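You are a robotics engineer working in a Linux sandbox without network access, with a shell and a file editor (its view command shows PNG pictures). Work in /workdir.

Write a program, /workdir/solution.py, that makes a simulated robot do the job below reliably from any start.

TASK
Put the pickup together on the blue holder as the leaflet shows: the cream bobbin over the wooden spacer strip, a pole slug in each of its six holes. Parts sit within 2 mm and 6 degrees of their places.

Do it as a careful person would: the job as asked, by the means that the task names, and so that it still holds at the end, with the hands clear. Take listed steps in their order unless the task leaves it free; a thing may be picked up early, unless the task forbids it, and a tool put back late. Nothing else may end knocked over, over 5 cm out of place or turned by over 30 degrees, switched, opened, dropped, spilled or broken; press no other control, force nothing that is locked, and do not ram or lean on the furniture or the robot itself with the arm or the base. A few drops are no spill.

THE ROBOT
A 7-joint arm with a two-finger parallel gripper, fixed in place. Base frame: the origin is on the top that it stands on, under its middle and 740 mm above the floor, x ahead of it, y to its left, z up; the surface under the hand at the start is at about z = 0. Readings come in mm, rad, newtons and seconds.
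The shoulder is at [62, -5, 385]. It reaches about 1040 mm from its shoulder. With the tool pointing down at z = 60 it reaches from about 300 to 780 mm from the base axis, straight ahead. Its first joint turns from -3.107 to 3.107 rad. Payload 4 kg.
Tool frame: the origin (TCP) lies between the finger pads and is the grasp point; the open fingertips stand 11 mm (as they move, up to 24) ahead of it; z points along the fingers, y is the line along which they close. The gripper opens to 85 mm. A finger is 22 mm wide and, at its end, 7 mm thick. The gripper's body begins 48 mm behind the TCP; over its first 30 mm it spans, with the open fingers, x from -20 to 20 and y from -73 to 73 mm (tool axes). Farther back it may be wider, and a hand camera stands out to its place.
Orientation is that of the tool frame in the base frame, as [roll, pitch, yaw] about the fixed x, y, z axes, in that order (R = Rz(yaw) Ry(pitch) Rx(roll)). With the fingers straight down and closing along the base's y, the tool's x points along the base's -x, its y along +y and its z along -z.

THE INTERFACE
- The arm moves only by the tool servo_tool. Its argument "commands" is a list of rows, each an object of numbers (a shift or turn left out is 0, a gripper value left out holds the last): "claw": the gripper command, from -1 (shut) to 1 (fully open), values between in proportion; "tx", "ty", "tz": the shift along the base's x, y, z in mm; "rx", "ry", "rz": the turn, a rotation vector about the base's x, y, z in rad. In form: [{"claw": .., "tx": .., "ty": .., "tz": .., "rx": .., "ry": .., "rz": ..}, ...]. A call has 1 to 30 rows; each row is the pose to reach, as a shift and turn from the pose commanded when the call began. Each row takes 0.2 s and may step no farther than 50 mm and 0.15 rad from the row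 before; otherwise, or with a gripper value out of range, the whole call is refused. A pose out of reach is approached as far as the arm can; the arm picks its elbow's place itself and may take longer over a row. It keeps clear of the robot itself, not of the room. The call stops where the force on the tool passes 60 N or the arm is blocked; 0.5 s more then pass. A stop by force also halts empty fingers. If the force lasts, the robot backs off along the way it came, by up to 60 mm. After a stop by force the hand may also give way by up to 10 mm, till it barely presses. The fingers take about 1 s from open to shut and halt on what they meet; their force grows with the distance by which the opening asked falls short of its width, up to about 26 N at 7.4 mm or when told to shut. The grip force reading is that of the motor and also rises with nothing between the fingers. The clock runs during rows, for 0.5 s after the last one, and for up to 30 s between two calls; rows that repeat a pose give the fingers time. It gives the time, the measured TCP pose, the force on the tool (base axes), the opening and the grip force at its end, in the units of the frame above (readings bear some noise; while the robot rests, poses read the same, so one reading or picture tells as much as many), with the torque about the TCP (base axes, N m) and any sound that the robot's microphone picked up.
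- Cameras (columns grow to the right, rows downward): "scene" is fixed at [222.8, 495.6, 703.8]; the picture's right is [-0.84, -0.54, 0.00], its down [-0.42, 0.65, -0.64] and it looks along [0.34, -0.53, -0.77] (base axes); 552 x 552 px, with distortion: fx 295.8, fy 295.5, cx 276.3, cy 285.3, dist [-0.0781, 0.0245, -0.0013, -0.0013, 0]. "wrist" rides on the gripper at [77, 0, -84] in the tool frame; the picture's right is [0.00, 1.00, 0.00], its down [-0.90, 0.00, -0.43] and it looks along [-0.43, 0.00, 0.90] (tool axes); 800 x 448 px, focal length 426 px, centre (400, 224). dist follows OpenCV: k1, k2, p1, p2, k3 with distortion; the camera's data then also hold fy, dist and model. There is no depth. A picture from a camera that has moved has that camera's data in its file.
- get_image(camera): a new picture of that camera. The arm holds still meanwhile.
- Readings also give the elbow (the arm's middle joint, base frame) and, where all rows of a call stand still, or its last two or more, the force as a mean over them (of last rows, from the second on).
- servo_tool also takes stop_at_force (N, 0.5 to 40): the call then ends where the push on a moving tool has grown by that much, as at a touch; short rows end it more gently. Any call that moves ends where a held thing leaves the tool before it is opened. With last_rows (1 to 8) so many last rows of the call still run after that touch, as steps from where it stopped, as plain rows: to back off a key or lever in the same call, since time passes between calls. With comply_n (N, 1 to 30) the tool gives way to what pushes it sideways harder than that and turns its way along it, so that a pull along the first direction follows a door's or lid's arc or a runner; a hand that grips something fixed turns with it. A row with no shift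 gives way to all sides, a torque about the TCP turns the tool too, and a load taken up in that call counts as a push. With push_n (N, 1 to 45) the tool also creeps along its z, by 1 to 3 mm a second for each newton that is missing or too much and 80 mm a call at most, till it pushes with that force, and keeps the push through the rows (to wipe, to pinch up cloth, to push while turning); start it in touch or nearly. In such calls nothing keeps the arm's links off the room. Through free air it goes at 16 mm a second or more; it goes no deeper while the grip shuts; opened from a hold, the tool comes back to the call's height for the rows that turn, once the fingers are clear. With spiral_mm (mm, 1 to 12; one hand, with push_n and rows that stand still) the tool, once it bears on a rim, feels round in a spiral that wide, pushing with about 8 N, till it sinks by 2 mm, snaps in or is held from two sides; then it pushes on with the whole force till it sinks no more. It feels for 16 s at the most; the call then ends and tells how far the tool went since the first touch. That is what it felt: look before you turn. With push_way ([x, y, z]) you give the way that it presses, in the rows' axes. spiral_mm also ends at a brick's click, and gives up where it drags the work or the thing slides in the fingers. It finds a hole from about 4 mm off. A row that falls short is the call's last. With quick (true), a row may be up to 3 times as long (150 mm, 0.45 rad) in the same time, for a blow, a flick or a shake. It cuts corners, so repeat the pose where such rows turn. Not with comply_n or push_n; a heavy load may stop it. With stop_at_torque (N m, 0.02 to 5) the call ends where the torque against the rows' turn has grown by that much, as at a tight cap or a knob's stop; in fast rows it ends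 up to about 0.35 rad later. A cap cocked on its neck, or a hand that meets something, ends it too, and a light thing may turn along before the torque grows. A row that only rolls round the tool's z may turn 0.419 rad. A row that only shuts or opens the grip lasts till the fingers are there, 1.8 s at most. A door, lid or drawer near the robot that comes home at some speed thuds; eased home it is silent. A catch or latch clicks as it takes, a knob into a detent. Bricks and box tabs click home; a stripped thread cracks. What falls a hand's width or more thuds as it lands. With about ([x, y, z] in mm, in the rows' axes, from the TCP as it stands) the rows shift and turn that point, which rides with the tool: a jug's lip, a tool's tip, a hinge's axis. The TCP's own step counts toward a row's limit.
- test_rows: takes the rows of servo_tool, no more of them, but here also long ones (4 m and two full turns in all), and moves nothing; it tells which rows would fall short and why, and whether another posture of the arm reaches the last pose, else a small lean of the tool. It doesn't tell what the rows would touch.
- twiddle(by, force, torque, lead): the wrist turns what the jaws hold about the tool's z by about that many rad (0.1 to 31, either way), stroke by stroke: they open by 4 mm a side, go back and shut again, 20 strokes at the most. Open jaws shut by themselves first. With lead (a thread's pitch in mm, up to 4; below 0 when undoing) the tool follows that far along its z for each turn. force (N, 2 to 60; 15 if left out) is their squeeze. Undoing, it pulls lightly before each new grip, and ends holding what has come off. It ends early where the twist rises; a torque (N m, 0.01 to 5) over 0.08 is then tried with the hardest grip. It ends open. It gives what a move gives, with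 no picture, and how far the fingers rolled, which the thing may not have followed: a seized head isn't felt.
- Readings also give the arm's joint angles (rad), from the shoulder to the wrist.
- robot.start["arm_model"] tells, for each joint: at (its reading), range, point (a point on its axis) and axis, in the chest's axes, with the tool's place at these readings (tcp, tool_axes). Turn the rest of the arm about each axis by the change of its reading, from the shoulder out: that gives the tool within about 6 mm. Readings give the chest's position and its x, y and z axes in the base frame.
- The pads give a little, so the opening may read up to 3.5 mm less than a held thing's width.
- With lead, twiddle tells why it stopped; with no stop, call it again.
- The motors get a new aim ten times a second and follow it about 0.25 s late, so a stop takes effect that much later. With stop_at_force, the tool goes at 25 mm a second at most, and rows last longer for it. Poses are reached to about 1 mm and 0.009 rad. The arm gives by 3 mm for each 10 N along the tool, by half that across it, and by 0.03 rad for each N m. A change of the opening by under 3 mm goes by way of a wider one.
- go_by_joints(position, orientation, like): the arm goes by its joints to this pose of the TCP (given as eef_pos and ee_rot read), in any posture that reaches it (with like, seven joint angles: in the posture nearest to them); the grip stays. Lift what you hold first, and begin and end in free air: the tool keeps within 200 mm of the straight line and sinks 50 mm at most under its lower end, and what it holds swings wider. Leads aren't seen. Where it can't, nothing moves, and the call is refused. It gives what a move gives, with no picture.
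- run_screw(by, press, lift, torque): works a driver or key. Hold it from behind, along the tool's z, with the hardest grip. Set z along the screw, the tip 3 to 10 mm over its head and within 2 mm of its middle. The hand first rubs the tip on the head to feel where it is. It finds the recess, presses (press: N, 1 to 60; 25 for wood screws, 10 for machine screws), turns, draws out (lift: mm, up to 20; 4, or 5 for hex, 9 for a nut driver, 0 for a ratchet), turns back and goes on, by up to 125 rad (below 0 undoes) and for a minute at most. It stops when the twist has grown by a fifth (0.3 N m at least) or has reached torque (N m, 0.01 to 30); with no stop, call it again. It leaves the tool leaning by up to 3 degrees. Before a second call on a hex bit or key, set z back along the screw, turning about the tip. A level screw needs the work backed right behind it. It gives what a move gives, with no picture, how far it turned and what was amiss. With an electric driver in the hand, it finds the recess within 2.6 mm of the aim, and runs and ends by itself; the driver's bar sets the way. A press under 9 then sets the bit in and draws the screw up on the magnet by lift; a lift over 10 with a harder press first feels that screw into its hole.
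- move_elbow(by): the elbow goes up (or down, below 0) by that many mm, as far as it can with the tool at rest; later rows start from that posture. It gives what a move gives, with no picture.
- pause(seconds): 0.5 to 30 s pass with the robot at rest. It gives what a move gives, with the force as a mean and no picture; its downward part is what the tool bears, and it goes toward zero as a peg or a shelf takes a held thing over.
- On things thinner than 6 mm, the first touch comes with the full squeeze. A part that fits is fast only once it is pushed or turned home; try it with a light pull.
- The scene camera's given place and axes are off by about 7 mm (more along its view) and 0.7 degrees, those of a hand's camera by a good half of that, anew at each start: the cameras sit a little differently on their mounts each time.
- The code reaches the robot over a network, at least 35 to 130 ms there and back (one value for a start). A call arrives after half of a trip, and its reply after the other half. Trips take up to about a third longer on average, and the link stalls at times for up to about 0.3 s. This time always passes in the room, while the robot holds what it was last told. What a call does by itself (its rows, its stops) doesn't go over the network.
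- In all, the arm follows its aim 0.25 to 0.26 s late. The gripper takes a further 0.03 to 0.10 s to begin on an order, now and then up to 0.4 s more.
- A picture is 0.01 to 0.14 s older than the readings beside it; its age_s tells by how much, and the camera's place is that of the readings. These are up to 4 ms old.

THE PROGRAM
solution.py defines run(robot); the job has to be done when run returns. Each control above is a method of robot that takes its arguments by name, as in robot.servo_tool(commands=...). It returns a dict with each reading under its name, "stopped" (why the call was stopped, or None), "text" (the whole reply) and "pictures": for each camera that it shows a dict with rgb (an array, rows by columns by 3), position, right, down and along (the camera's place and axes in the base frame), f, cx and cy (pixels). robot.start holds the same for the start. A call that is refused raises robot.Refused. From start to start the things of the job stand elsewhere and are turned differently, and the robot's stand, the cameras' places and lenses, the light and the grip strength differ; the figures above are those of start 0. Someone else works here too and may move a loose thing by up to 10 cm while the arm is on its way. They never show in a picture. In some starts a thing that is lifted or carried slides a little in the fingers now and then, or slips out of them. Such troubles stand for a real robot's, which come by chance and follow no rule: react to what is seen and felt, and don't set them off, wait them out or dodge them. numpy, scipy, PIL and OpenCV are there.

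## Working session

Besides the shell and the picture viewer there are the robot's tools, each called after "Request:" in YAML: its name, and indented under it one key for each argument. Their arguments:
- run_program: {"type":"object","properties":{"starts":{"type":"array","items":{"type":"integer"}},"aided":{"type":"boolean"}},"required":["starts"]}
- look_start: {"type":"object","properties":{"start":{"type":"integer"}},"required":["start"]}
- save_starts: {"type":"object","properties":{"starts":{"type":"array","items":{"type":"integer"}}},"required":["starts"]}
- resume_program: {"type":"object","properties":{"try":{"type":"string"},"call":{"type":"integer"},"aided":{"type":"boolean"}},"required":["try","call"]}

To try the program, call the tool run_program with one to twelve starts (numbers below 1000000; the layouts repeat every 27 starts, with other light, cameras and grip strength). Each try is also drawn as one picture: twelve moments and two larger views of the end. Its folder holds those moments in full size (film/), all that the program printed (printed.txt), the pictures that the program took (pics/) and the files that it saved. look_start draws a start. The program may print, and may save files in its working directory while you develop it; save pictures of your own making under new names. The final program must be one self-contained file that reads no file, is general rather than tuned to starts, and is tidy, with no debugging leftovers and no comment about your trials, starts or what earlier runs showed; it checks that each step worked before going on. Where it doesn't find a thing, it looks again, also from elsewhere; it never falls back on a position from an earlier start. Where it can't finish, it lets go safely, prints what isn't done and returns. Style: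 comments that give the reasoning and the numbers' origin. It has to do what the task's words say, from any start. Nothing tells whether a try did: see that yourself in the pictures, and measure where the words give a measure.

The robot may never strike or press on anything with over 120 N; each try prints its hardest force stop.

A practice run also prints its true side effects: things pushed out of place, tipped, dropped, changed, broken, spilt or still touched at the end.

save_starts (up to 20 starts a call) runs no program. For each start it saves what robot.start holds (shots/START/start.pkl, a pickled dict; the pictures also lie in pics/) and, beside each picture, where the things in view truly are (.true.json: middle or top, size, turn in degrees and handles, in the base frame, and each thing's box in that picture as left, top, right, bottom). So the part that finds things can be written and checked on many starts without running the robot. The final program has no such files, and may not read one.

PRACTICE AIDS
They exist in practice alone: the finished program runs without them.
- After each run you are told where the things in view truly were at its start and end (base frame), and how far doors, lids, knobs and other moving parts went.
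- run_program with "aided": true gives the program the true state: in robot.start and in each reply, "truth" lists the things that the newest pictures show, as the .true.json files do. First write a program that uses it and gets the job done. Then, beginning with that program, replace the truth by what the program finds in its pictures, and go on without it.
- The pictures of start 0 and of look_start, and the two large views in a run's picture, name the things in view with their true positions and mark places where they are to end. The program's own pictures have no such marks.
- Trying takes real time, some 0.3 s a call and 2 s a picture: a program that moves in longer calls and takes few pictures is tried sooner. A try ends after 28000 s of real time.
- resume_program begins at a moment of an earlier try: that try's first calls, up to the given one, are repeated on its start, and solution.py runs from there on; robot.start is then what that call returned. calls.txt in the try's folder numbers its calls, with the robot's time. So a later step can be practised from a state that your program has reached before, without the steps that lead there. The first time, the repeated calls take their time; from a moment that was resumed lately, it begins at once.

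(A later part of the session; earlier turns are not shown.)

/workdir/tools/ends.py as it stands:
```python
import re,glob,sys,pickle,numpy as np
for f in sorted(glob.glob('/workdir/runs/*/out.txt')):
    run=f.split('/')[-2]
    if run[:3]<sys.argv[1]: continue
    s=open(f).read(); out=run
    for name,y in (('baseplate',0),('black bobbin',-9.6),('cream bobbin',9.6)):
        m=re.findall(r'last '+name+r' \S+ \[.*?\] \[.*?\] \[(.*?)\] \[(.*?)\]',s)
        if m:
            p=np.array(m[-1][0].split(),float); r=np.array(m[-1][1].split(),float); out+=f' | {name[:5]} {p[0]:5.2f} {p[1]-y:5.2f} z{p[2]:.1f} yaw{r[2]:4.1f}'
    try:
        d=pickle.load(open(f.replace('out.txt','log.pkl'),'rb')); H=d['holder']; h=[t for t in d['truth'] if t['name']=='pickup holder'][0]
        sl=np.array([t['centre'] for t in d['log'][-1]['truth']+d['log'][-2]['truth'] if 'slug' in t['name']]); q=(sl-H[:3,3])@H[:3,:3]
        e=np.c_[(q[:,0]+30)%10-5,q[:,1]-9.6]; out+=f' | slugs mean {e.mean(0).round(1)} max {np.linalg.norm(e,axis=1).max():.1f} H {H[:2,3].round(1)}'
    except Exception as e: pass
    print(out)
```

Request:
run_program:
  starts: [126,127,128,129,130,131,132,133,134]
  aided: true

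```text
start 126: the program ran to its end; ended at 638 s after 540 calls; force stops 0; side effects: none; picture: runs/034_start126/film.png
truly, at the start (base frame, mm): pickup baseplate middle [706.0, -32.0, 20.0], turned -32.0 degrees; bar magnet middle [627.0, 53.0, 11.0], turned 49.0 degrees; spacer strip middle [665.0, -197.0, 19.0], turned 135.0 degrees; black bobbin middle [407.0, 158.0, 6.0], turned 175.0 degrees; cream bobbin middle [581.0, -162.0, 13.0], turned -98.0 degrees; pole slug middle [515.0, -17.0, 16.0], turned 104.0 degrees; pole slug middle [564.0, 113.0, 16.0], turned -46.0 degrees; pole slug middle [431.0, 76.0, 2.0], turned 43.0 degrees; pole slug middle [573.0, 149.0, 7.0], turned 86.0 degrees; pole slug middle [521.0, 7.0, 16.0], turned -73.0 degrees; knob box middle [463.0, -109.0, 11.0], turned 131.0 degrees; pickup holder middle [612.0, -53.0, 20.0], turned 135.0 degrees; tailpiece middle [502.0, -233.0, 7.0], turned 132.0 degrees; string box middle [408.0, -165.0, 9.0], turned 138.0 degrees; pickup parts board middle [612.0, -53.0, 9.0], turned 135.0 degrees; saddle bridge middle [547.0, -278.0, 7.0], turned 138.0 degrees
truly, at the end (base frame, mm): pickup baseplate middle [612.0, -52.0, 36.0], turned 135.0 degrees; black bobbin middle [619.0, -45.0, 45.0], turned 135.0 degrees; cream bobbin middle [604.0, -59.0, 44.0], turned -45.0 degrees; pole slug middle [608.0, -63.0, 45.0], turned 66.0 degrees; pole slug middle [615.0, -70.0, 45.0], turned 39.0 degrees; pole slug middle [601.0, -56.0, 45.0], turned -112.0 degrees; pole slug middle [587.0, -42.0, 45.0], turned -86.0 degrees; pole slug middle [594.0, -48.0, 45.0], turned -8.0 degrees; pole slug middle [622.0, -77.0, 45.0], turned -93.0 degrees; knob box middle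 [463.0, -109.0, 11.0], turned 131.0 degrees; pickup holder middle [612.0, -53.0, 20.0], turned 135.0 degrees; pickup parts board middle [612.0, -53.0, 9.0], turned 135.0 degrees; string box middle [408.0, -165.0, 9.0], turned 138.0 degrees; tailpiece middle [502.0, -233.0, 7.0], turned 132.0 degrees; green mailer left inner wall middle [333.0, -85.0, 2.0], turned to -0.0 degrees (shut 90.0, open 0.0); saddle bridge middle [547.0, -278.0, 7.0], turned 138.0 degrees
truly, parts that move: green mailer left front ear turns from 90 (shut) to 0 (open) degrees: -0 at the start, -0 to -0 on the way, -0 at the end; green mailer left inner wall turns from 90 (shut) to 0 (open) degrees: -0 at the start, -0 to -0 on the way, -0 at the end; green mailer left wall top turns from 90 (shut) to 0 (open) degrees: -0 at the start, -0 to -0 on the way, -0 at the end; green mailer left outer wall turns from 90 (shut) to 0 (open) degrees: -0 at the start, -0 to -0 on the way, -0 at the end; green mailer left back ear turns from 90 (shut) to 0 (open) degrees: 0 at the start, 0 to 0 on the way, 0 at the end; green mailer front wall turns from 90 (shut) to 0 (open) degrees: 0 at the start, 0 to 0 on the way, 0 at the end; green mailer back wall turns from 90 (shut) to 0 (open) degrees: -0 at the start, -0 to -0 on the way, -0 at the end; green mailer right front ear turns from 90 (shut) to 0 (open) degrees: -0 at the start, -0 to -0 on the way, -0 at the end
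spacer strip: it isn't under the fingers
The pickup is put together.
t 884 cpu 86 calls 540

start 127: the program ran to its end; ended at 650 s after 636 calls; force stops 0; side effects: none; picture: runs/034_start127/film.png
truly, at the start (base frame, mm): pickup baseplate middle [625.0, 413.0, 20.0], turned -35.0 degrees; bar magnet middle [671.0, 302.0, 10.0], turned 109.0 degrees; spacer strip middle [610.0, 331.0, 19.0], turned -180.0 degrees; black bobbin middle [290.0, 268.0, 6.0], turned 166.0 degrees; cream bobbin middle [493.0, 211.0, 9.0], turned 77.0 degrees; pole slug middle [662.0, 475.0, 16.0], turned -82.0 degrees; pole slug middle [462.0, 220.0, 7.0], turned 125.0 degrees; thumbwheel middle [510.0, 60.0, 25.0], turned 180.0 degrees; thumbwheel middle [510.0, 20.0, 25.0], turned 180.0 degrees; switch tip middle [510.0, -20.0, 23.0], turned -180.0 degrees; pick tin middle [405.0, 96.0, 9.0], turned 178.0 degrees; thumbwheel block middle [510.0, 20.0, 15.0], turned -180.0 degrees; tailpiece middle [509.0, 156.0, 7.0], turned 161.0 degrees; string box middle [405.0, 172.0, 9.0], turned -177.0 degrees; dome knob middle [583.0, 90.0, 9.0], turned -180.0 degrees; dome knob middle [583.0, 32.0, 9.0], turned -180.0 degrees
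truly, at the end (base frame, mm): pickup baseplate middle [470.0, 395.0, 36.0], turned -180.0 degrees; black bobbin middle [470.0, 405.0, 45.0], turned -180.0 degrees; cream bobbin middle [470.0, 385.0, 44.0], turned 0.0 degrees; pole slug middle [465.0, 385.0, 45.0], turned 163.0 degrees; pole slug middle [485.0, 385.0, 45.0], turned 13.0 degrees; pole slug middle [475.0, 385.0, 45.0], turned -7.0 degrees; pole slug middle [495.0, 385.0, 45.0], turned -14.0 degrees; pole slug middle [455.0, 385.0, 45.0], turned -84.0 degrees; pole slug middle [445.0, 385.0, 45.0], turned 167.0 degrees; knob box middle [405.0, 250.0, 11.0], turned 176.0 degrees; pickup holder middle [470.0, 395.0, 20.0], turned -180.0 degrees; pickup parts board middle [470.0, 395.0, 9.0], turned -180.0 degrees; string box middle [405.0, 172.0, 9.0], turned -177.0 degrees; tailpiece middle [509.0, 156.0, 7.0], turned 161.0 degrees; green mailer left inner wall middle [296.0, 175.0, 2.0], turned to -0.0 degrees (shut 90.0, open 0.0); green mailer left wall top middle [263.0, 175.0, 2.0], turned to -0.0 degrees (shut 90.0, open 0.0)
truly, parts that move: green mailer left front ear turns from 90 (shut) to 0 (open) degrees: -0 at the start, -0 to -0 on the way, -0 at the end; green mailer left inner wall turns from 90 (shut) to 0 (open) degrees: -0 at the start, -0 to -0 on the way, -0 at the end; green mailer left wall top turns from 90 (shut) to 0 (open) degrees: -0 at the start, -0 to -0 on the way, -0 at the end; green mailer left outer wall turns from 90 (shut) to 0 (open) degrees: -0 at the start, -0 to -0 on the way, -0 at the end; green mailer left back ear turns from 90 (shut) to 0 (open) degrees: 0 at the start, 0 to 0 on the way, 0 at the end; green mailer front wall turns from 90 (shut) to 0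 (open) degrees: 0 at the start, 0 to 0 on the way, 0 at the end; green mailer back wall turns from 90 (shut) to 0 (open) degrees: -0 at the start, -0 to -0 on the way, -0 at the end; green mailer right front ear turns from 90 (shut) to 0 (open) degrees: -0 at the start, -0 to -0 on the way, -0 at the end
The pickup is put together.
t 969 cpu 75 calls 636

start 128: the program ran to its end; ended at 576 s after 522 calls; force stops 0; side effects: none; picture: runs/034_start128/film.png
truly, at the start (base frame, mm): pickup baseplate middle [649.0, 482.0, 16.0], turned -42.0 degrees; bar magnet middle [648.0, 287.0, 2.0], turned 17.0 degrees; spacer strip middle [610.0, 331.0, 19.0], turned 180.0 degrees; black bobbin middle [184.0, 447.0, 6.0], turned 59.0 degrees; cream bobbin middle [518.0, 269.0, 6.0], turned 42.0 degrees; pole slug middle [655.0, 356.0, 16.0], turned -132.0 degrees; pole slug middle [428.0, 470.0, 16.0], turned 42.0 degrees; pole slug middle [570.0, 431.0, 16.0], turned 33.0 degrees; pole slug middle [379.0, 316.0, 16.0], turned 112.0 degrees; pole slug middle [341.0, 249.0, 7.0], turned 34.0 degrees; knob box middle [405.0, 250.0, 11.0], turned 176.0 degrees; string box middle [405.0, 172.0, 9.0], turned -177.0 degrees; pickup holder middle [470.0, 395.0, 20.0], turned 180.0 degrees; tailpiece middle [508.0, 177.0, 7.0], turned 160.0 degrees; pickup parts board middle [470.0, 395.0, 9.0], turned 180.0 degrees; green mailer left inner wall middle [296.0, 175.0, 2.0], turned to -0.0 degrees (shut 90.0, open 0.0)
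truly, at the end (base frame, mm): pickup baseplate middle [470.0, 396.0, 36.0], turned 180.0 degrees; black bobbin middle [471.0, 406.0, 45.0], turned 0.0 degrees; cream bobbin middle [470.0, 386.0, 45.0], turned 0.0 degrees; pole slug middle [475.0, 386.0, 45.0], turned -165.0 degrees; pole slug middle [445.0, 386.0, 45.0], turned -33.0 degrees; pole slug middle [495.0, 386.0, 45.0], turned -23.0 degrees; pole slug middle [455.0, 386.0, 45.0], turned -23.0 degrees; pole slug middle [485.0, 386.0, 45.0], turned 79.0 degrees; pole slug middle [465.0, 386.0, 45.0], turned 24.0 degrees; pickup holder middle [470.0, 395.0, 20.0], turned 180.0 degrees; pickup parts board middle [470.0, 395.0, 9.0], turned 180.0 degrees; knob box middle [405.0, 250.0, 11.0], turned 176.0 degrees; string box middle [405.0, 172.0, 9.0], turned -177.0 degrees; green mailer left inner wall middle [296.0, 175.0, 2.0], turned to -0.0 degrees (shut 90.0, open 0.0); green mailer left front ear middle [217.0, 256.0, 2.0], turned to -0.0 degrees (shut 90.0, open 0.0); green mailer left wall top middle [263.0, 175.0, 2.0], turned to -0.0 degrees (shut 90.0, open 0.0)
truly, parts that move: green mailer left inner wall turns from 90 (shut) to 0 (open) degrees: -0 at the start, -0 to -0 on the way, -0 at the end; green mailer left front ear turns from 90 (shut) to 0 (open) degrees: -0 at the start, -0 to -0 on the way, -0 at the end; green mailer left wall top turns from 90 (shut) to 0 (open) degrees: -0 at the start, -0 to -0 on the way, -0 at the end; green mailer left outer wall turns from 90 (shut) to 0 (open) degrees: -0 at the start, -0 to -0 on the way, -0 at the end; green mailer left back ear turns from 90 (shut) to 0 (open) degrees: 0 at the start, 0 to 0 on the way, 0 at the end; green mailer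 front wall turns from 90 (shut) to 0 (open) degrees: 0 at the start, 0 to 0 on the way, 0 at the end; green mailer back wall turns from 90 (shut) to 0 (open) degrees: -0 at the start, -0 to -0 on the way, -0 at the end; green mailer right front ear turns from 90 (shut) to 0 (open) degrees: -0 at the start, -0 to -0 on the way, -0 at the end
The pickup is put together.
t 839 cpu 89 calls 522

start 129: the program ran to its end; ended at 984 s after 805 calls; force stops 0; side effects: none; picture: runs/034_start129/film.png
truly, at the start (base frame, mm): pickup baseplate middle [748.0, -137.0, 20.0], turned 50.0 degrees; bar magnet middle [535.0, -153.0, 2.0], turned -104.0 degrees; spacer strip middle [665.0, -197.0, 19.0], turned 135.0 degrees; black bobbin middle [495.0, -32.0, 15.0], turned -66.0 degrees; cream bobbin middle [646.0, 8.0, 15.0], turned -37.0 degrees; pole slug middle [684.0, -29.0, 16.0], turned -81.0 degrees; pole slug middle [483.0, 125.0, 2.0], turned -144.0 degrees; pole slug middle [395.0, -39.0, 7.0], turned 167.0 degrees; pole slug middle [497.0, 196.0, 7.0], turned -144.0 degrees; pole slug middle [536.0, -79.0, 16.0], turned -61.0 degrees; green mailer front wall middle [252.0, 111.0, 2.0], turned to 0.0 degrees (shut 90.0, open 0.0); green mailer left front ear middle [334.0, 27.0, 2.0], turned to -0.0 degrees (shut 90.0, open 0.0); green mailer right front ear middle [168.0, 193.0, 2.0], turned to -0.0 degrees (shut 90.0, open 0.0)
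truly, at the end (base frame, mm): pickup baseplate middle [612.0, -53.0, 36.0], turned 136.0 degrees; black bobbin middle [619.0, -46.0, 45.0], turned -44.0 degrees; cream bobbin middle [605.0, -61.0, 44.0], turned 136.0 degrees; pole slug middle [623.0, -78.0, 45.0], turned -114.0 degrees; pole slug middle [587.0, -43.0, 45.0], turned 61.0 degrees; pole slug middle [601.0, -57.0, 45.0], turned 121.0 degrees; pole slug middle [616.0, -71.0, 45.0], turned 33.0 degrees; pole slug middle [609.0, -64.0, 45.0], turned 154.0 degrees; pole slug middle [595.0, -50.0, 45.0], turned -94.0 degrees; knob box middle [463.0, -109.0, 11.0], turned 131.0 degrees; pickup holder middle [612.0, -53.0, 20.0], turned 135.0 degrees; pickup parts board middle [612.0, -53.0, 9.0], turned 135.0 degrees; string box middle [408.0, -165.0, 9.0], turned 138.0 degrees; tailpiece middle [502.0, -233.0, 7.0], turned 132.0 degrees; green mailer left inner wall middle [333.0, -85.0, 2.0], turned to -0.0 degrees (shut 90.0, open 0.0); saddle bridge middle [547.0, -278.0, 7.0], turned 138.0 degrees
truly, parts that move: green mailer front wall turns from 90 (shut) to 0 (open) degrees: 0 at the start, 0 to 0 on the way, 0 at the end; green mailer left front ear turns from 90 (shut) to 0 (open) degrees: -0 at the start, -0 to -0 on the way, -0 at the end; green mailer right front ear turns from 90 (shut) to 0 (open) degrees: -0 at the start, -0 to -0 on the way, -0 at the end; green mailer left inner wall turns from 90 (shut) to 0 (open) degrees: -0 at the start, -0 to -0 on the way, -0 at the end; green mailer left wall top turns from 90 (shut) to 0 (open) degrees: -0 at the start, -0 to -0 on the way, -0 at the end; green mailer left outer wall turns from 90 (shut) to 0 (open) degrees: -0 at the start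, -0 to -0 on the way, -0 at the end; green mailer left back ear turns from 90 (shut) to 0 (open) degrees: 0 at the start, 0 to 0 on the way, 0 at the end; green mailer back wall turns from 90 (shut) to 0 (open) degrees: -0 at the start, -0 to -0 on the way, -0 at the end
magnet: stopped in row 3: the held thing left the tool; the commanded pose is now the measured one
cream bobbin: it slipped out of the fingers
pole slug: stopped in row 11: the held thing left the tool; the commanded pose is now the measured one
pole slug: stopped in row 7: the held thing left the tool; the commanded pose is now the measured one
The pickup is put together.
t 1421 cpu 179 calls 805

start 130: the program ran to its end; ended at 688 s after 594 calls; force stops 0; side effects: none; picture: runs/034_start130/film.png
truly, at the start (base frame, mm): pickup baseplate middle [606.0, 453.0, 20.0], turned -124.0 degrees; bar magnet middle [699.0, 308.0, 2.0], turned -101.0 degrees; spacer strip middle [610.0, 331.0, 19.0], turned 180.0 degrees; black bobbin middle [301.0, 291.0, 12.0], turned -105.0 degrees; cream bobbin middle [490.0, 309.0, 15.0], turned 179.0 degrees; pole slug middle [602.0, 279.0, 7.0], turned 151.0 degrees; pole slug middle [539.0, 266.0, 7.0], turned -43.0 degrees; pole slug middle [470.0, 260.0, 7.0], turned -107.0 degrees; thumbwheel middle [510.0, 60.0, 25.0], turned 180.0 degrees; thumbwheel middle [510.0, 20.0, 25.0], turned 180.0 degrees; dome knob middle [583.0, 90.0, 9.0], turned -180.0 degrees; switch tip middle [510.0, -20.0, 23.0], turned -180.0 degrees; dome knob middle [583.0, 32.0, 9.0], turned -180.0 degrees; thumbwheel block middle [510.0, 20.0, 15.0], turned -180.0 degrees; dome knob middle [583.0, -26.0, 9.0], turned -180.0 degrees; tailpiece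 middle [520.0, 190.0, 7.0], turned 177.0 degrees
truly, at the end (base frame, mm): pickup baseplate middle [470.0, 396.0, 36.0], turned 180.0 degrees; black bobbin middle [470.0, 406.0, 45.0], turned 180.0 degrees; cream bobbin middle [470.0, 385.0, 44.0], turned -180.0 degrees; pole slug middle [465.0, 386.0, 45.0], turned 135.0 degrees; pole slug middle [475.0, 386.0, 45.0], turned 19.0 degrees; pole slug middle [485.0, 386.0, 45.0], turned 23.0 degrees; pole slug middle [456.0, 386.0, 45.0], turned -105.0 degrees; pole slug middle [445.0, 386.0, 45.0], turned -133.0 degrees; pole slug middle [495.0, 386.0, 45.0], turned 87.0 degrees; pickup holder middle [470.0, 395.0, 20.0], turned 180.0 degrees; pickup parts board middle [470.0, 395.0, 9.0], turned 180.0 degrees; knob box middle [405.0, 250.0, 11.0], turned 176.0 degrees; string box middle [405.0, 172.0, 9.0], turned -177.0 degrees; tailpiece middle [520.0, 190.0, 7.0], turned 177.0 degrees; saddle bridge middle [583.0, 190.0, 7.0], turned -177.0 degrees; green mailer left inner wall middle [296.0, 175.0, 2.0], turned to -0.0 degrees (shut 90.0, open 0.0)
truly, parts that move: green mailer left front ear turns from 90 (shut) to 0 (open) degrees: -0 at the start, -0 to -0 on the way, -0 at the end; green mailer left inner wall turns from 90 (shut) to 0 (open) degrees: -0 at the start, -0 to -0 on the way, -0 at the end; green mailer left wall top turns from 90 (shut) to 0 (open) degrees: -0 at the start, -0 to -0 on the way, -0 at the end; green mailer left outer wall turns from 90 (shut) to 0 (open) degrees: -0 at the start, -0 to -0 on the way, -0 at the end; green mailer left back ear turns from 90 (shut) to 0 (open) degrees: 0 at the start, 0 to 0 on the way, 0 at the end; green mailer front wall turns from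 90 (shut) to 0 (open) degrees: 0 at the start, 0 to 0 on the way, 0 at the end; green mailer back wall turns from 90 (shut) to 0 (open) degrees: -0 at the start, -0 to -0 on the way, -0 at the end; green mailer right front ear turns from 90 (shut) to 0 (open) degrees: -0 at the start, -0 to -0 on the way, -0 at the end
pole slug: stopped in row 8: the held thing left the tool; the commanded pose is now the measured one
The pickup is put together.
t 986 cpu 99 calls 594

start 131: the program ran to its end; ended at 1358 s after 1099 calls; force stops 0; side effects: none; picture: runs/034_start131/film.png
truly, at the start (base frame, mm): pickup baseplate middle [765.0, -87.0, 16.0], turned -175.0 degrees; bar magnet middle [590.0, -209.0, 2.0], turned -33.0 degrees; spacer strip middle [665.0, -197.0, 19.0], turned 135.0 degrees; black bobbin middle [446.0, 21.0, 15.0], turned 78.0 degrees; cream bobbin middle [382.0, 138.0, 6.0], turned -84.0 degrees; pole slug middle [702.0, 35.0, 7.0], turned -155.0 degrees; pole slug middle [681.0, 23.0, 7.0], turned -22.0 degrees; pole slug middle [632.0, 74.0, 2.0], turned -77.0 degrees; pole slug middle [702.0, -278.0, 7.0], turned 19.0 degrees; pole slug middle [654.0, 43.0, 7.0], turned -14.0 degrees; pole slug middle [704.0, -35.0, 16.0], turned 130.0 degrees; pickup holder middle [612.0, -53.0, 20.0], turned 135.0 degrees; knob box middle [463.0, -110.0, 11.0], turned 131.0 degrees; pickup parts board middle [612.0, -53.0, 9.0], turned 135.0 degrees; string box middle [408.0, -165.0, 9.0], turned 138.0 degrees; tailpiece middle [502.0, -233.0, 7.0], turned 132.0 degrees
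truly, at the end (base frame, mm): pickup baseplate middle [612.0, -53.0, 36.0], turned 135.0 degrees; black bobbin middle [620.0, -46.0, 45.0], turned -45.0 degrees; cream bobbin middle [605.0, -60.0, 44.0], turned -45.0 degrees; pole slug middle [594.0, -49.0, 45.0], turned 148.0 degrees; pole slug middle [609.0, -63.0, 45.0], turned 90.0 degrees; pole slug middle [587.0, -42.0, 45.0], turned -61.0 degrees; pole slug middle [623.0, -77.0, 45.0], turned -117.0 degrees; pole slug middle [602.0, -56.0, 45.0], turned 0.0 degrees; pole slug middle [616.0, -70.0, 45.0], turned 90.0 degrees; pickup holder middle [612.0, -53.0, 20.0], turned 135.0 degrees; pickup parts board middle [612.0, -53.0, 9.0], turned 135.0 degrees; knob box middle [463.0, -110.0, 11.0], turned 131.0 degrees; string box middle [408.0, -165.0, 9.0], turned 138.0 degrees; tailpiece middle [502.0, -233.0, 7.0], turned 132.0 degrees; saddle bridge middle [547.0, -278.0, 7.0], turned 138.0 degrees; green mailer left inner wall middle [333.0, -85.0, 2.0], turned to -0.0 degrees (shut 90.0, open 0.0)
truly, parts that move: green mailer left front ear turns from 90 (shut) to 0 (open) degrees: -0 at the start, -0 to -0 on the way, -0 at the end; green mailer left inner wall turns from 90 (shut) to 0 (open) degrees: -0 at the start, -0 to -0 on the way, -0 at the end; green mailer left wall top turns from 90 (shut) to 0 (open) degrees: -0 at the start, -0 to -0 on the way, -0 at the end; green mailer left outer wall turns from 90 (shut) to 0 (open) degrees: -0 at the start, -0 to -0 on the way, -0 at the end; green mailer left back ear turns from 90 (shut) to 0 (open) degrees: 0 at the start, 0 to 0 on the way, 0 at the end; green mailer front wall turns from 90 (shut) to 0 (open) degrees: 0 at the start, 0 to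 0 on the way, 0 at the end; green mailer back wall turns from 90 (shut) to 0 (open) degrees: -0 at the start, -0 to -0 on the way, -0 at the end; green mailer right front ear turns from 90 (shut) to 0 (open) degrees: -0 at the start, -0 to -0 on the way, -0 at the end
magnet: the fingers didn't get it
pole slug: the fingers didn't get it
pole slug: stopped in row 5: the held thing left the tool; the commanded pose is now the measured one
pole slug: stopped in row 12: the held thing left the tool; the commanded pose is now the measured one
pole slug: the fingers didn't get it
pole slug: the fingers didn't get it
pole slug: the fingers didn't get it
pole slug: the fingers didn't get it
pole slug: stopped in row 9: the held thing left the tool; the commanded pose is now the measured one
The pickup is put together.
t 1963 cpu 315 calls 1099

start 132: the program ran to its end; ended at 555 s after 499 calls; force stops 0; side effects: none; picture: runs/034_start132/film.png
truly, at the start (base frame, mm): pickup baseplate middle [570.0, 235.0, 16.0], turned 140.0 degrees; bar magnet middle [621.0, 398.0, 11.0], turned -84.0 degrees; spacer strip middle [660.0, 331.0, 19.0], turned -180.0 degrees; black bobbin middle [546.0, 472.0, 15.0], turned 156.0 degrees; cream bobbin middle [350.0, 267.0, 6.0], turned 31.0 degrees; pole slug middle [413.0, 510.0, 7.0], turned 101.0 degrees; pole slug middle [251.0, 440.0, 7.0], turned 83.0 degrees; pole slug middle [472.0, 496.0, 7.0], turned 44.0 degrees; pole slug middle [713.0, 507.0, 7.0], turned 172.0 degrees; pole slug middle [405.0, 353.0, 16.0], turned -148.0 degrees; pole slug middle [570.0, 519.0, 7.0], turned -149.0 degrees; green mailer left front ear middle [267.0, 256.0, 2.0], turned to -0.0 degrees (shut 90.0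, open 0.0); green mailer front wall middle [150.0, 257.0, 2.0], turned to 0.0 degrees (shut 90.0, open 0.0); green mailer left outer wall middle [279.0, 175.0, 2.0], turned to -0.0 degrees (shut 90.0, open 0.0); green mailer left wall top middle [313.0, 175.0, 2.0], turned to -0.0 degrees (shut 90.0, open 0.0); knob box middle [455.0, 250.0, 11.0], turned 176.0 degrees
truly, at the end (base frame, mm): pickup baseplate middle [520.0, 395.0, 36.0], turned -180.0 degrees; black bobbin middle [520.0, 405.0, 45.0], turned -179.0 degrees; cream bobbin middle [520.0, 386.0, 44.0], turned 0.0 degrees; pole slug middle [535.0, 386.0, 45.0], turned 8.0 degrees; pole slug middle [506.0, 386.0, 45.0], turned 10.0 degrees; pole slug middle [525.0, 386.0, 45.0], turned 135.0 degrees; pole slug middle [545.0, 386.0, 45.0], turned 78.0 degrees; pole slug middle [516.0, 386.0, 45.0], turned 158.0 degrees; pole slug middle [495.0, 386.0, 45.0], turned 166.0 degrees; pickup holder middle [520.0, 395.0, 20.0], turned -180.0 degrees; pickup parts board middle [520.0, 395.0, 9.0], turned -180.0 degrees; knob box middle [455.0, 250.0, 11.0], turned 176.0 degrees; string box middle [455.0, 172.0, 9.0], turned -177.0 degrees; tailpiece middle [570.0, 190.0, 7.0], turned 177.0 degrees; saddle bridge middle [633.0, 190.0, 7.0], turned -177.0 degrees; green mailer left inner wall middle [346.0, 175.0, 2.0], turned to -0.0 degrees (shut 90.0, open 0.0)
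truly, parts that move: green mailer left front ear turns from 90 (shut) to 0 (open) degrees: -0 at the start, -0 to -0 on the way, -0 at the end; green mailer front wall turns from 90 (shut) to 0 (open) degrees: 0 at the start, 0 to 0 on the way, 0 at the end; green mailer left outer wall turns from 90 (shut) to 0 (open) degrees: -0 at the start, -0 to -0 on the way, -0 at the end; green mailer left wall top turns from 90 (shut) to 0 (open) degrees: -0 at the start, -0 to -0 on the way, -0 at the end; green mailer left inner wall turns from 90 (shut) to 0 (open) degrees: -0 at the start, -0 to -0 on the way, -0 at the end; green mailer left back ear turns from 90 (shut) to 0 (open) degrees: 0 at the start, 0 to 0 on the way, 0 at the end; green mailer back wall turns from 90 (shut) to 0 (open) degrees: -0 at the start, -0 to -0 on the way, -0 at the end; green mailer right front ear turns from 90 (shut) to 0 (open) degrees: -0 at the start, -0 to -0 on the way, -0 at the end
The pickup is put together.
t 788 cpu 58 calls 499

start 133: the program ran to its end; ended at 589 s after 550 calls; force stops 0; side effects: none; picture: runs/034_start133/film.png
truly, at the start (base frame, mm): pickup baseplate middle [628.0, 459.0, 20.0], turned -29.0 degrees; bar magnet middle [491.0, 469.0, 11.0], turned 82.0 degrees; spacer strip middle [610.0, 331.0, 19.0], turned -180.0 degrees; black bobbin middle [490.0, 316.0, 15.0], turned -93.0 degrees; cream bobbin middle [589.0, 256.0, 12.0], turned -118.0 degrees; pole slug middle [265.0, 309.0, 16.0], turned -100.0 degrees; pole slug middle [589.0, 394.0, 16.0], turned 118.0 degrees; pole slug middle [387.0, 499.0, 7.0], turned 173.0 degrees; pole slug middle [547.0, 267.0, 7.0], turned 84.0 degrees; pole slug middle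 [454.0, 462.0, 16.0], turned -110.0 degrees; pole slug middle [370.0, 350.0, 16.0], turned -2.0 degrees; knob box middle [405.0, 250.0, 11.0], turned 176.0 degrees; green mailer left front ear middle [217.0, 256.0, 2.0], turned to -0.0 degrees (shut 90.0, open 0.0); green mailer left inner wall middle [296.0, 175.0, 2.0], turned to -0.0 degrees (shut 90.0, open 0.0); green mailer left wall top middle [263.0, 175.0, 2.0], turned to -0.0 degrees (shut 90.0, open 0.0); string box middle [405.0, 172.0, 9.0], turned -177.0 degrees
truly, at the end (base frame, mm): pickup baseplate middle [470.0, 395.0, 36.0], turned -180.0 degrees; black bobbin middle [470.0, 405.0, 45.0], turned -180.0 degrees; cream bobbin middle [470.0, 386.0, 44.0], turned -180.0 degrees; pole slug middle [485.0, 386.0, 45.0], turned -174.0 degrees; pole slug middle [465.0, 386.0, 45.0], turned -161.0 degrees; pole slug middle [476.0, 386.0, 45.0], turned -104.0 degrees; pole slug middle [445.0, 386.0, 45.0], turned 40.0 degrees; pole slug middle [455.0, 386.0, 45.0], turned -153.0 degrees; pole slug middle [495.0, 386.0, 45.0], turned -45.0 degrees; pickup holder middle [470.0, 395.0, 20.0], turned -180.0 degrees; pickup parts board middle [470.0, 395.0, 9.0], turned -180.0 degrees; knob box middle [405.0, 250.0, 11.0], turned 176.0 degrees; string box middle [405.0, 172.0, 9.0], turned -177.0 degrees; tailpiece middle [520.0, 190.0, 7.0], turned 177.0 degrees; green mailer left inner wall middle [296.0, 175.0, 2.0], turned to -0.0 degrees (shut 90.0, open 0.0); green mailer left front ear middle [217.0, 256.0, 2.0], turned to -0.0 degrees (shut 90.0, open 0.0)
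truly, parts that move: green mailer left front ear turns from 90 (shut) to 0 (open) degrees: -0 at the start, -0 to -0 on the way, -0 at the end; green mailer left inner wall turns from 90 (shut) to 0 (open) degrees: -0 at the start, -0 to -0 on the way, -0 at the end; green mailer left wall top turns from 90 (shut) to 0 (open) degrees: -0 at the start, -0 to -0 on the way, -0 at the end; green mailer left outer wall turns from 90 (shut) to 0 (open) degrees: -0 at the start, -0 to -0 on the way, -0 at the end; green mailer left back ear turns from 90 (shut) to 0 (open) degrees: 0 at the start, 0 to 0 on the way, 0 at the end; green mailer front wall turns from 90 (shut) to 0 (open) degrees: 0 at the start, 0 to 0 on the way, 0 at the end; green mailer back wall turns from 90 (shut) to 0 (open) degrees: -0 at the start, -0 to -0 on the way, -0 at the end; green mailer right front ear turns from 90 (shut) to 0 (open) degrees: -0 at the start, -0 to -0 on the way, -0 at the end
The pickup is put together.
t 889 cpu 61 calls 550

start 134: the program ran to its end; ended at 854 s after 747 calls; force stops 0; side effects: none; picture: runs/034_start134/film.png
truly, at the start (base frame, mm): pickup baseplate middle [743.0, -120.0, 20.0], turned 135.0 degrees; bar magnet middle [589.0, 94.0, 11.0], turned -62.0 degrees; spacer strip middle [665.0, -197.0, 19.0], turned 135.0 degrees; black bobbin middle [576.0, -224.0, 6.0], turned -151.0 degrees; cream bobbin middle [465.0, 153.0, 6.0], turned 65.0 degrees; pole slug middle [552.0, 169.0, 7.0], turned -49.0 degrees; pole slug middle [603.0, -162.0, 16.0], turned -30.0 degrees; pole slug middle [445.0, -30.0, 2.0], turned 148.0 degrees; pickup holder middle [612.0, -53.0, 20.0], turned 135.0 degrees; green mailer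 left front ear middle [334.0, 27.0, 2.0], turned to -0.0 degrees (shut 90.0, open 0.0); pickup parts board middle [612.0, -53.0, 9.0], turned 135.0 degrees; green mailer front wall middle [252.0, 111.0, 2.0], turned to 0.0 degrees (shut 90.0, open 0.0); knob box middle [463.0, -109.0, 11.0], turned 131.0 degrees
truly, at the end (base frame, mm): pickup baseplate middle [612.0, -53.0, 36.0], turned 135.0 degrees; black bobbin middle [619.0, -47.0, 45.0], turned 136.0 degrees; cream bobbin middle [606.0, -60.0, 44.0], turned 135.0 degrees; pole slug middle [617.0, -71.0, 45.0], turned 103.0 degrees; pole slug middle [603.0, -57.0, 45.0], turned -117.0 degrees; pole slug middle [610.0, -64.0, 45.0], turned -50.0 degrees; pole slug middle [623.0, -78.0, 45.0], turned 177.0 degrees; pole slug middle [588.0, -43.0, 45.0], turned 153.0 degrees; pole slug middle [595.0, -50.0, 45.0], turned -171.0 degrees; pickup holder middle [612.0, -53.0, 20.0], turned 135.0 degrees; pickup parts board middle [612.0, -53.0, 9.0], turned 135.0 degrees; knob box middle [463.0, -109.0, 11.0], turned 131.0 degrees; string box middle [408.0, -165.0, 9.0], turned 138.0 degrees; tailpiece middle [502.0, -233.0, 7.0], turned 132.0 degrees; saddle bridge middle [547.0, -278.0, 7.0], turned 138.0 degrees; green mailer left inner wall middle [333.0, -85.0, 2.0], turned to -0.0 degrees (shut 90.0, open 0.0)
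truly, parts that move: green mailer left front ear turns from 90 (shut) to 0 (open) degrees: -0 at the start, -0 to -0 on the way, -0 at the end; green mailer front wall turns from 90 (shut) to 0 (open) degrees: 0 at the start, 0 to 0 on the way, 0 at the end; green mailer left inner wall turns from 90 (shut) to 0 (open) degrees: -0 at the start, -0 to -0 on the way, -0 at the end; green mailer left wall top turns from 90 (shut) to 0 (open) degrees: -0 at the start, -0 to -0 on the way, -0 at the end; green mailer left outer wall turns from 90 (shut) to 0 (open) degrees: -0 at the start, -0 to -0 on the way, -0 at the end; green mailer left back ear turns from 90 (shut) to 0 (open) degrees: 0 at the start, 0 to 0 on the way, 0 at the end; green mailer back wall turns from 90 (shut) to 0 (open) degrees: -0 at the start, -0 to -0 on the way, -0 at the end; green mailer right front ear turns from 90 (shut) to 0 (open) degrees: -0 at the start, -0 to -0 on the way, -0 at the end
spacer strip: stopped in row 16: the held thing left the tool; the commanded pose is now the measured one
pole slug: the fingers didn't get it
pole slug: stopped in row 13: the held thing left the tool; the commanded pose is now the measured one
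pole slug: the fingers didn't get it
pole slug: the fingers didn't get it
The pickup is put together.
t 1235 cpu 128 calls 747
```

```bash
cd /workdir; timeout 200 python3 tools/ends.py 034; awk '/== pole slug/{f=1} f' runs/034_start131/out.txt | grep -v -E "base 0|stuck|centre|elbow|miss " | cut -c1-175 | sed -e 's/in hand.*T:/in hand T:/' | head -170
```

```text
034_start126 | basep -0.62 -0.76 z15.7 yaw-0.2 | black -1.04 -0.40 z29.6 yaw-0.8 | cream -0.60 -0.13 z29.3 yaw-0.4 | slugs mean [-0.2  0.3] max 0.7 H [611.4 -52.2]
034_start127 | basep -0.11 -0.38 z16.1 yaw 0.0 | black -0.23 -0.45 z29.6 yaw 0.1 | cream -0.20  0.57 z29.7 yaw-0.0 | slugs mean [-0.2  0.6] max 0.7 H [469.8 395.2]
034_start128 | basep -0.81 -0.71 z15.6 yaw-0.1 | black -0.88 -0.69 z29.4 yaw 0.0 | cream  0.22 -0.80 z29.8 yaw 0.0 | slugs mean [ 0.1 -0.2] max 0.3 H [470.1 395.4]
034_start129 | basep -0.48 -0.24 z16.4 yaw 0.4 | black -0.73 -1.06 z29.9 yaw 0.1 | cream -0.90 -0.01 z30.2 yaw 0.6 | slugs mean [-1.1  0.1] max 1.5 H [611.3 -52.8]
034_start130 | basep -0.01 -0.50 z16.0 yaw-0.2 | black -0.18 -0.94 z29.6 yaw-0.2 | cream -0.00 -0.03 z29.9 yaw 0.0 | slugs mean [ 0.3 -0.5] max 0.7 H [470.4 395.1]
034_start131 | basep -0.02 -0.07 z15.5 yaw-0.1 | black -0.53 -0.29 z29.4 yaw-0.1 | cream  0.24  0.06 z29.8 yaw-0.3 | slugs mean [-0.4 -0.5] max 1.0 H [611.3 -52.8]
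034_start132 | basep  0.00 -0.56 z16.3 yaw 0.1 | black -0.05 -0.48 z29.8 yaw 0.8 | cream -0.29 -0.88 z30.1 yaw-0.1 | slugs mean [-0.5 -0.4] max 1.3 H [519.8 395.2]
034_start133 | basep -0.39  0.09 z16.3 yaw 0.2 | black -0.16  0.75 z30.1 yaw 0.4 | cream -0.34 -0.11 z30.3 yaw 0.2 | slugs mean [-0.3 -0.4] max 1.2 H [469.9 395.2]
034_start134 | basep -0.64 -0.31 z16.0 yaw 0.2 | black -0.82  0.14 z29.5 yaw 0.5 | cream -1.02 -0.98 z29.8 yaw 0.2 | slugs mean [-1.4 -0.3] max 1.9 H [611.6 -52.9]
== pole slug call 268 t 308
  refit pole slug 0.60>0.60 moved [-0.1 -0.   0.4] lean 0.0 T:[ 0.6 -0.4  0.3] tilt 0
  plan cost 1.41 goal 0.0 w 4.8 open 13.8 tip [-6.  -0.   6.6] lift 6.1 lean 0
  sighted 0.38 [-0.14  0.35  0.  ] tool off [ -0.35  -0.98 -14.38]
  sighted 0.47 [0.06 0.04 0.  ] tool off [-0.05 -0.04  0.65]
  shut 4.5 [-0.3, 0.3, 0.1]
  grip 0.0 for 4.8
pole slug: the fingers didn't get it
  STOP 287 servo_tool stopped in row 2: the held thing left the tool; the commanded pose is now the measured one [ 698. -283.   62.]
== pole slug call 288 t 336
  refit pole slug 0.00>0.00 moved [0. 0. 0.] lean 0.0 T:[  80.1 -200.6  -38.7] tilt 0
  refit pole slug 0.60>0.57 moved [-0.1 -0.9 -0. ] lean 0.0 T:[ 0.5 -0.2  0.3] tilt 0
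  plan cost 2.02 goal 0.0 w 4.8 open 13.8 tip [-6.1  0.   6.4] lift 7.8 lean 8
  sighted 0.31 [-0.52  0.16  0.07] tool off [ -2.3   -0.23 -15.74]
  sighted 0.46 [-0.11  0.23  0.02] tool off [ 0.17 -0.71 -0.29]
  shut 5.0 [0.8, 0.8, 0.5]
  grip 5.0 for 4.8
  STOP 314 servo_tool stopped in row 5: the held thing left the tool; the commanded pose is now the measured one [ 700. -275.   92.]
pole slug: stopped in row 5: the held thing left the tool; the commanded pose is now the measured one
== pole slug call 316 t 369
  refit pole slug 0.00>0.00 moved [0. 0. 0.] lean 0.0 T:[ 82.   43.1 -29.7] tilt 0
  search 6 [(array([ 701., -279.,    6.]), np.float64(0.52))]
  refit pole slug 0.52>0.52 moved [0.3 0.3 0.3] lean 0.0 T:[0.4 0.3 0.3] tilt 0
  plan cost 2.02 goal 0.0 w 4.8 open 13.8 tip [-6.1 -0.   6.4] lift 7.8 lean 8
  sighted 0.29 [0. 0. 0.] tool off [ -3.08  -0.45 -14.85]
  sighted 0.40 [-0.29 -0.    0.04] tool off [ 0.13  0.48 -0.15]
  shut 4.9 [0.3, 0.0, -0.1]
  grip 4.9 for 4.8
  in hand T:[0.4 0.  0.5] tilt 0
  in hand T:[-0.1  0.6 -0.1] tilt 0
  put (0, 0) [-0.1   0.02  6.82] False lift 7.8 [0.2, -0.1, -0.4]
== pole slug call 365 t 437
  refit pole slug 0.52>1.00 moved [0. 0. 0.] lean 0.0 T:[ 0.1  0.5 -0.7] tilt 0
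== pole slug call 372 t 443
  refit pole slug 0.56>0.60 moved [ 0.2 -0.2 -1.1] lean 0.0 T:[ 0.7 -0.4  0.6] tilt 0
  plan cost 1.28 goal 0.0 w 4.8 open 13.8 tip [-6.  -0.   4.6] lift 8.1 lean 0
  sighted 0.31 [-0.42  0.07  0.  ] tool off [  1.21   0.34 -15.09]
  sighted 0.31 [-0.13  0.17  0.  ] tool off [ 0.16 -0.25 -0.38]
  shut 4.7 [-0.5, -1.0, -0.3]
  grip 4.7 for 4.8
  in hand T:[ 1.3  0.  -0.9] tilt 0
  in hand T:[ 0.9  0.5 -0.6] tilt 0
  put (0, 0) [-0.58 -0.22  6.89] False lift 8.1 [0.3, 0.5, 0.8]
== pole slug call 401 t 472
  refit pole slug 0.60>1.00 moved [0. 0. 0.] lean 0.0 T:[ 0.9 -0.  -0.7] tilt 0
== pole slug call 408 t 477
  refit pole slug 0.54>0.55 moved [-0.1  0.3 -0.8] lean 0.0 T:[0.3 0.  0.3] tilt 0
  plan cost 1.66 goal 0.0 w 4.8 open 13.8 tip [ 6.  -0.   6.6] lift 6.1 lean 0
  sighted 0.40 [-0.52 -0.11  0.  ] tool off [  0.73  -0.39 -13.32]
  sighted 0.39 [-0.28 -0.    0.  ] tool off [ 0.56  1.24 -0.22]
  shut 4.9 [0.4, -0.3, 2.2]
  grip 4.9 for 4.8
  in hand T:[ 1.6 -0.3  0.6] tilt 0
  in hand T:[ 2.  -0.8  0.4] tilt 0
  put (0, 0) [ 0.04  0.7  11.62] True lift 6.1 [-0.1, 0.2, -0.4]
  in hand T:[1.7 0.2 0.5] tilt 0
  put (0, 0) [ 0.07  0.51 11.69] True lift 6.1 [-0.1, 0.2, 0.0]
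  in hand T:[1.4 0.3 0.3] tilt 0
  put (0.7, 0) [ 0.82 -0.42 12.47] True lift 6.1 [-0.5, -0.9, 1.5]
  in hand T:[1.1 0.1 0.3] tilt 0
  put (-0.7, 0) [-0.03  0.45  4.83] False lift 6.1 [0.5, 0.0, 0.9]
== pole slug call 469 t 526
  refit pole slug 0.55>1.00 moved [0. 0. 0.] lean 0.0 T:[ 1.1  0.1 -0.7] tilt 0
== pole slug call 476 t 531
  refit pole slug 0.50>0.43 moved [-0.1  0.5 -0.7] lean 0.0 T:[ 0.2 -0.4  0.3] tilt 0
  plan cost 1.66 goal 0.0 w 4.8 open 13.8 tip [6.  0.  7.6] lift 5.1 lean 0
  sighted 0.27 [0. 0. 0.] tool off [  0.43   1.02 -12.08]
  sighted 0.59 [-0.19 -0.35  0.  ] tool off [ 0.05  0.42 -0.58]
  shut 4.8 [0.5, 1.1, -1.3]
  grip 4.8 for 4.8
  STOP 494 servo_tool stopped in row 12: the held thing left the tool; the commanded pose is now the measured on [620. -15.  95.]
pole slug: stopped in row 12: the held thing left the tool; the commanded pose is now the measured one
== pole slug call 496 t 555
  refit pole slug 0.00>0.00 moved [0. 0. 0.] lean 0.0 T:[ 8.2 -7.1 -0.7] tilt 0
  search 6 [(array([628.,  21.,  11.]), np.float64(0.6))]
  refit pole slug 0.60>0.56 moved [-0.4  0.5  0.1] lean 90.0 T:[ 0.1 -0.3 -0.1] tilt 90
  plan cost 9.82 goal 3 w 4.8 open 13.8 tip [-6.7  0.   5.8] lift 0.0 lean 52
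  sighted 0.55 [0.24 0.22 0.31] tool off [10.85 -0.35 -6.47]
  sighted 0.53 [ 0.01 -0.07  0.02] tool off [-0.18 -0.45 -0.29]
  shut 0.1 [1.0, -0.1, 0.3]
  grip 0.1 for 4.8
pole slug: the fingers didn't get it
== pole slug call 533 t 604
  refit pole slug 0.00>0.00 moved [0. 0. 0.] lean 0.0 T:[ 7.9 -6.9 -0.7] tilt 0
  refit pole slug 0.56>0.03 moved [-0.   2.  -1.5] lean 90.0 T:[ 1.5  5.9 -0.1] tilt 90
  search 6 [(array([631.,  26.,  12.]), np.float64(0.64))]
  refit pole slug 0.64>0.61 moved [ 0.6 -0.1 -0.2] lean 90.0 T:[ 0.7  0.3 -0.1] tilt 90
  plan cost 10.76 goal 9.4994651943703 w 13.3 open 22.3 tip [1.1 0.  6.9] lift 0.0 lean 0
  sighted 0.31 [-0.33 -0.03  0.  ] tool off [ 0.83 -0.73 -9.54]
  sighted 0.37 [ 0.11 -0.18  0.  ] tool off [0.45 0.6  0.98]
  shut 13.6 [0.0, -0.8, 0.4]
  grip 13.6 for 13.3
  in hand T:[1.1 0.3 0.1] tilt 90
  in hand T:[ 1.1 -0.4  0.3] tilt 90
  put (0, 0) [0.44 0.34 0.3 ] True lift 0.0 [0.4, 0.6, 1.4]
== pole slug call 583 t 684
  refit pole slug 0.61>0.57 moved [-0.  -0.2 -0.2] lean 90.0 T:[ 0.6  0.7 -0.1] tilt 90
  plan cost 7.24 goal 3 w 4.8 open 13.8 tip [-7.4  0.   3.7] lift 0.0 lean 58
  sighted 0.59 [0.19 0.21 0.3 ] tool off [10.6   0.32 -4.09]
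  sighted 0.49 [ 0.05 -0.33  0.09] tool off [ 0.34  0.43 -0.26]
  shut 4.8 [0.6, 0.3, 0.4]
  grip 4.8 for 4.8
  in hand T:[ 1.  -0.6 -0.4] tilt 177
  in hand T:[ 1.5 -0.5 -0.2] tilt 177
  put (0, 0) [ 1.13 -0.45  0.79] True lift 0.0 [0.1, -0.4, 0.3]
== pole slug call 611 t 719
  refit pole slug 0.57>0.60 moved [-1.  -0.4 -0.2] lean 0.0 T:[0.  0.  0.6] tilt 180
  plan cost 1.28 goal 0.0 w 4.8 open 13.8 tip [-6.  -0.   4.6] lift 8.1 lean 0
  sighted 0.51 [-0.73  0.81  0.  ] tool off [ -0.79   0.09 -15.74]
  sighted 0.44 [-0.02 -0.14  0.  ] tool off [ 0.39 -0.04 -0.18]
  shut 4.7 [-0.1, -0.5, -0.1]
  grip 4.7 for 4.8
  in hand T:[ 0.5  0.1 -0.1] tilt 180
  in hand T:[ 0.9 -0.2 -0.5] tilt 180
  put (0, 0) [-0.25 -0.05  6.71] True lift 8.1 [0.0, -0.8, 1.0]
== pole slug call 645 t 753
  refit pole slug 0.60>1.00 moved [0. 0. 0.] lean 0.0 T:[ 0.8  0.5 -0.7] tilt 180
== pole slug call 652 t 759
  refit pole slug 0.20>0.69 moved [ 0.2  0.3 -0.9] lean 0.0 T:[0.6 0.4 0.3] tilt 0
  plan cost 1.28 goal 0.0 w 4.8 open 13.8 tip [-6.  -0.   4.6] lift 8.1 lean 0
  sighted 0.44 [-0.15  0.2   0.  ] tool off [  1.79   0.21 -15.88]
  sighted 0.28 [0. 0. 0.] tool off [-1.35 -0.5  -0.51]
  shut 4.9 [-0.5, 1.0, -0.2]
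  grip 4.9 for 4.8
  in hand T:[-1.2 -0.5  0.6] tilt 0
  in hand T:[-0.8 -0.6  0.9] tilt 0
  put (0, 0) [-0.18 -0.37 11.87] True lift 8.1 [0.3, -0.1, 1.3]
  in hand T:[-0.9  0.  -0. ] tilt 0
  put (0, 0) [-0.4  -0.38 11.69] True lift 8.1 [-0.5, 0.2, 0.3]
  in hand T:[-0.7 -0.3  0.8] tilt 0
  put (0.7, 0) [0.27 0.18 6.76] False lift 8.1 [0.5, -0.6, 1.9]
== pole slug call 703 t 801
  refit pole slug 0.69>1.00 moved [0. 0. 0.] lean 0.0 T:[ 0.6 -0.1 -0.7] tilt 0
== pole slug call 710 t 807
  refit pole slug 0.31>0.47 moved [-0.3  1.1 -0.4] lean 90.0 T:[ 1.   0.4 -0.4] tilt 90
  plan cost 11.40 goal 9.241410645628514 w 4.8 open 13.8 tip [ 1.5  0.  17. ] lift 0.0 lean 0
  sighted 0.24 [0. 0. 0.] tool off [  0.07  -0.9  -12.21]
  sighted 0.36 [0.07 0.32 0.  ] tool off [-0.57 -0.1   0.59]
  shut 4.5 [-0.4, 0.7, -0.7]
  grip 4.5 for 4.8
  in hand T:[ 1.3 -0.  -0.6] tilt 90
  in hand T:[ 0.1  0.3 -0.6] tilt 90
  put (0, 0) [ 0.87 -0.37  0.  ] True lift 0.0 [-0.4, 0.2, 0.4]
== pole slug call 735 t 854
  refit pole slug 0.47>0.54 moved [-0.  -0.2  0.1] lean 90.0 T:[ 0.4 -0.3 -0.1] tilt 90
  plan cost 7.31 goal 3 w 4.8 open 13.8 tip [-7.4  0.   8.4] lift 0.0 lean 58
  sighted 0.56 [-0.11 -0.36 -0.18] tool off [ 9.93 -1.4  -5.31]
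  sighted 0.48 [-0.04 -0.02 -0.06] tool off [-0.07  0.49 -0.38]
  STOP 754 servo_tool stopped in row 1: the held thing left the tool; the commanded pose is now the measured one [502. -15.  31.]
  shut 0.0 [0.5, -0.2, -0.2]
  grip 0.0 for 4.8
pole slug: the fingers didn't get it
== pole slug call 756 t 877
  refit pole slug 0.00>0.00 moved [0. 0. 0.] lean 0.0 T:[ 7.6 -6.8 -0.7] tilt 0
  refit pole slug 0.54>0.00 moved [0.  3.7 0. ] lean 90.0 T:[  2.4 -32.6  -0.1] tilt 90
  search 6 [(array([518., -59.,  11.]), np.float64(0.59))]
  refit pole slug 0.59>0.64 moved [ 0.3 -0.2  0.1] lean 90.0 T:[ 0.5 -0.5 -0.1] tilt 90
  plan cost 11.09 goal 9.823012519056018 w 13.3 open 22.3 tip [1.1 0.  6.9] lift 0.0 lean 0
  sighted 0.27 [0. 0. 0.] tool off [  0.62  -1.45 -11.47]
  sighted 0.20 [0. 0. 0.] tool off [-0.09  0.04  1.21]
  shut 13.7 [-0.7, 0.0, 0.9]
  grip 13.7 for 13.3
  in hand T:[-0.6  0.3 -0.1] tilt 90
  in hand T:[-0.6  0.5  0.1] tilt 91
  put (0, 0) [ 0.39 -0.51  0.45] True lift 0.0 [0.3, -0.3, 0.2]
== pole slug call 806 t 958
  refit pole slug 0.64>0.64 moved [ 0.   0.8 -0.1] lean 90.0 T:[ 0.2  0.5 -0.1] tilt 90
  plan cost 9.93 goal 3 w 4.8 open 13.8 tip [-6.7  0.   5.8] lift 0.0 lean 52
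  sighted 0.47 [ 0.13 -0.13  0.16] tool off [10.94  1.79 -8.74]
  sighted 0.53 [-0.04  0.   -0.05] tool off [-0.38  0.06 -0.69]
```

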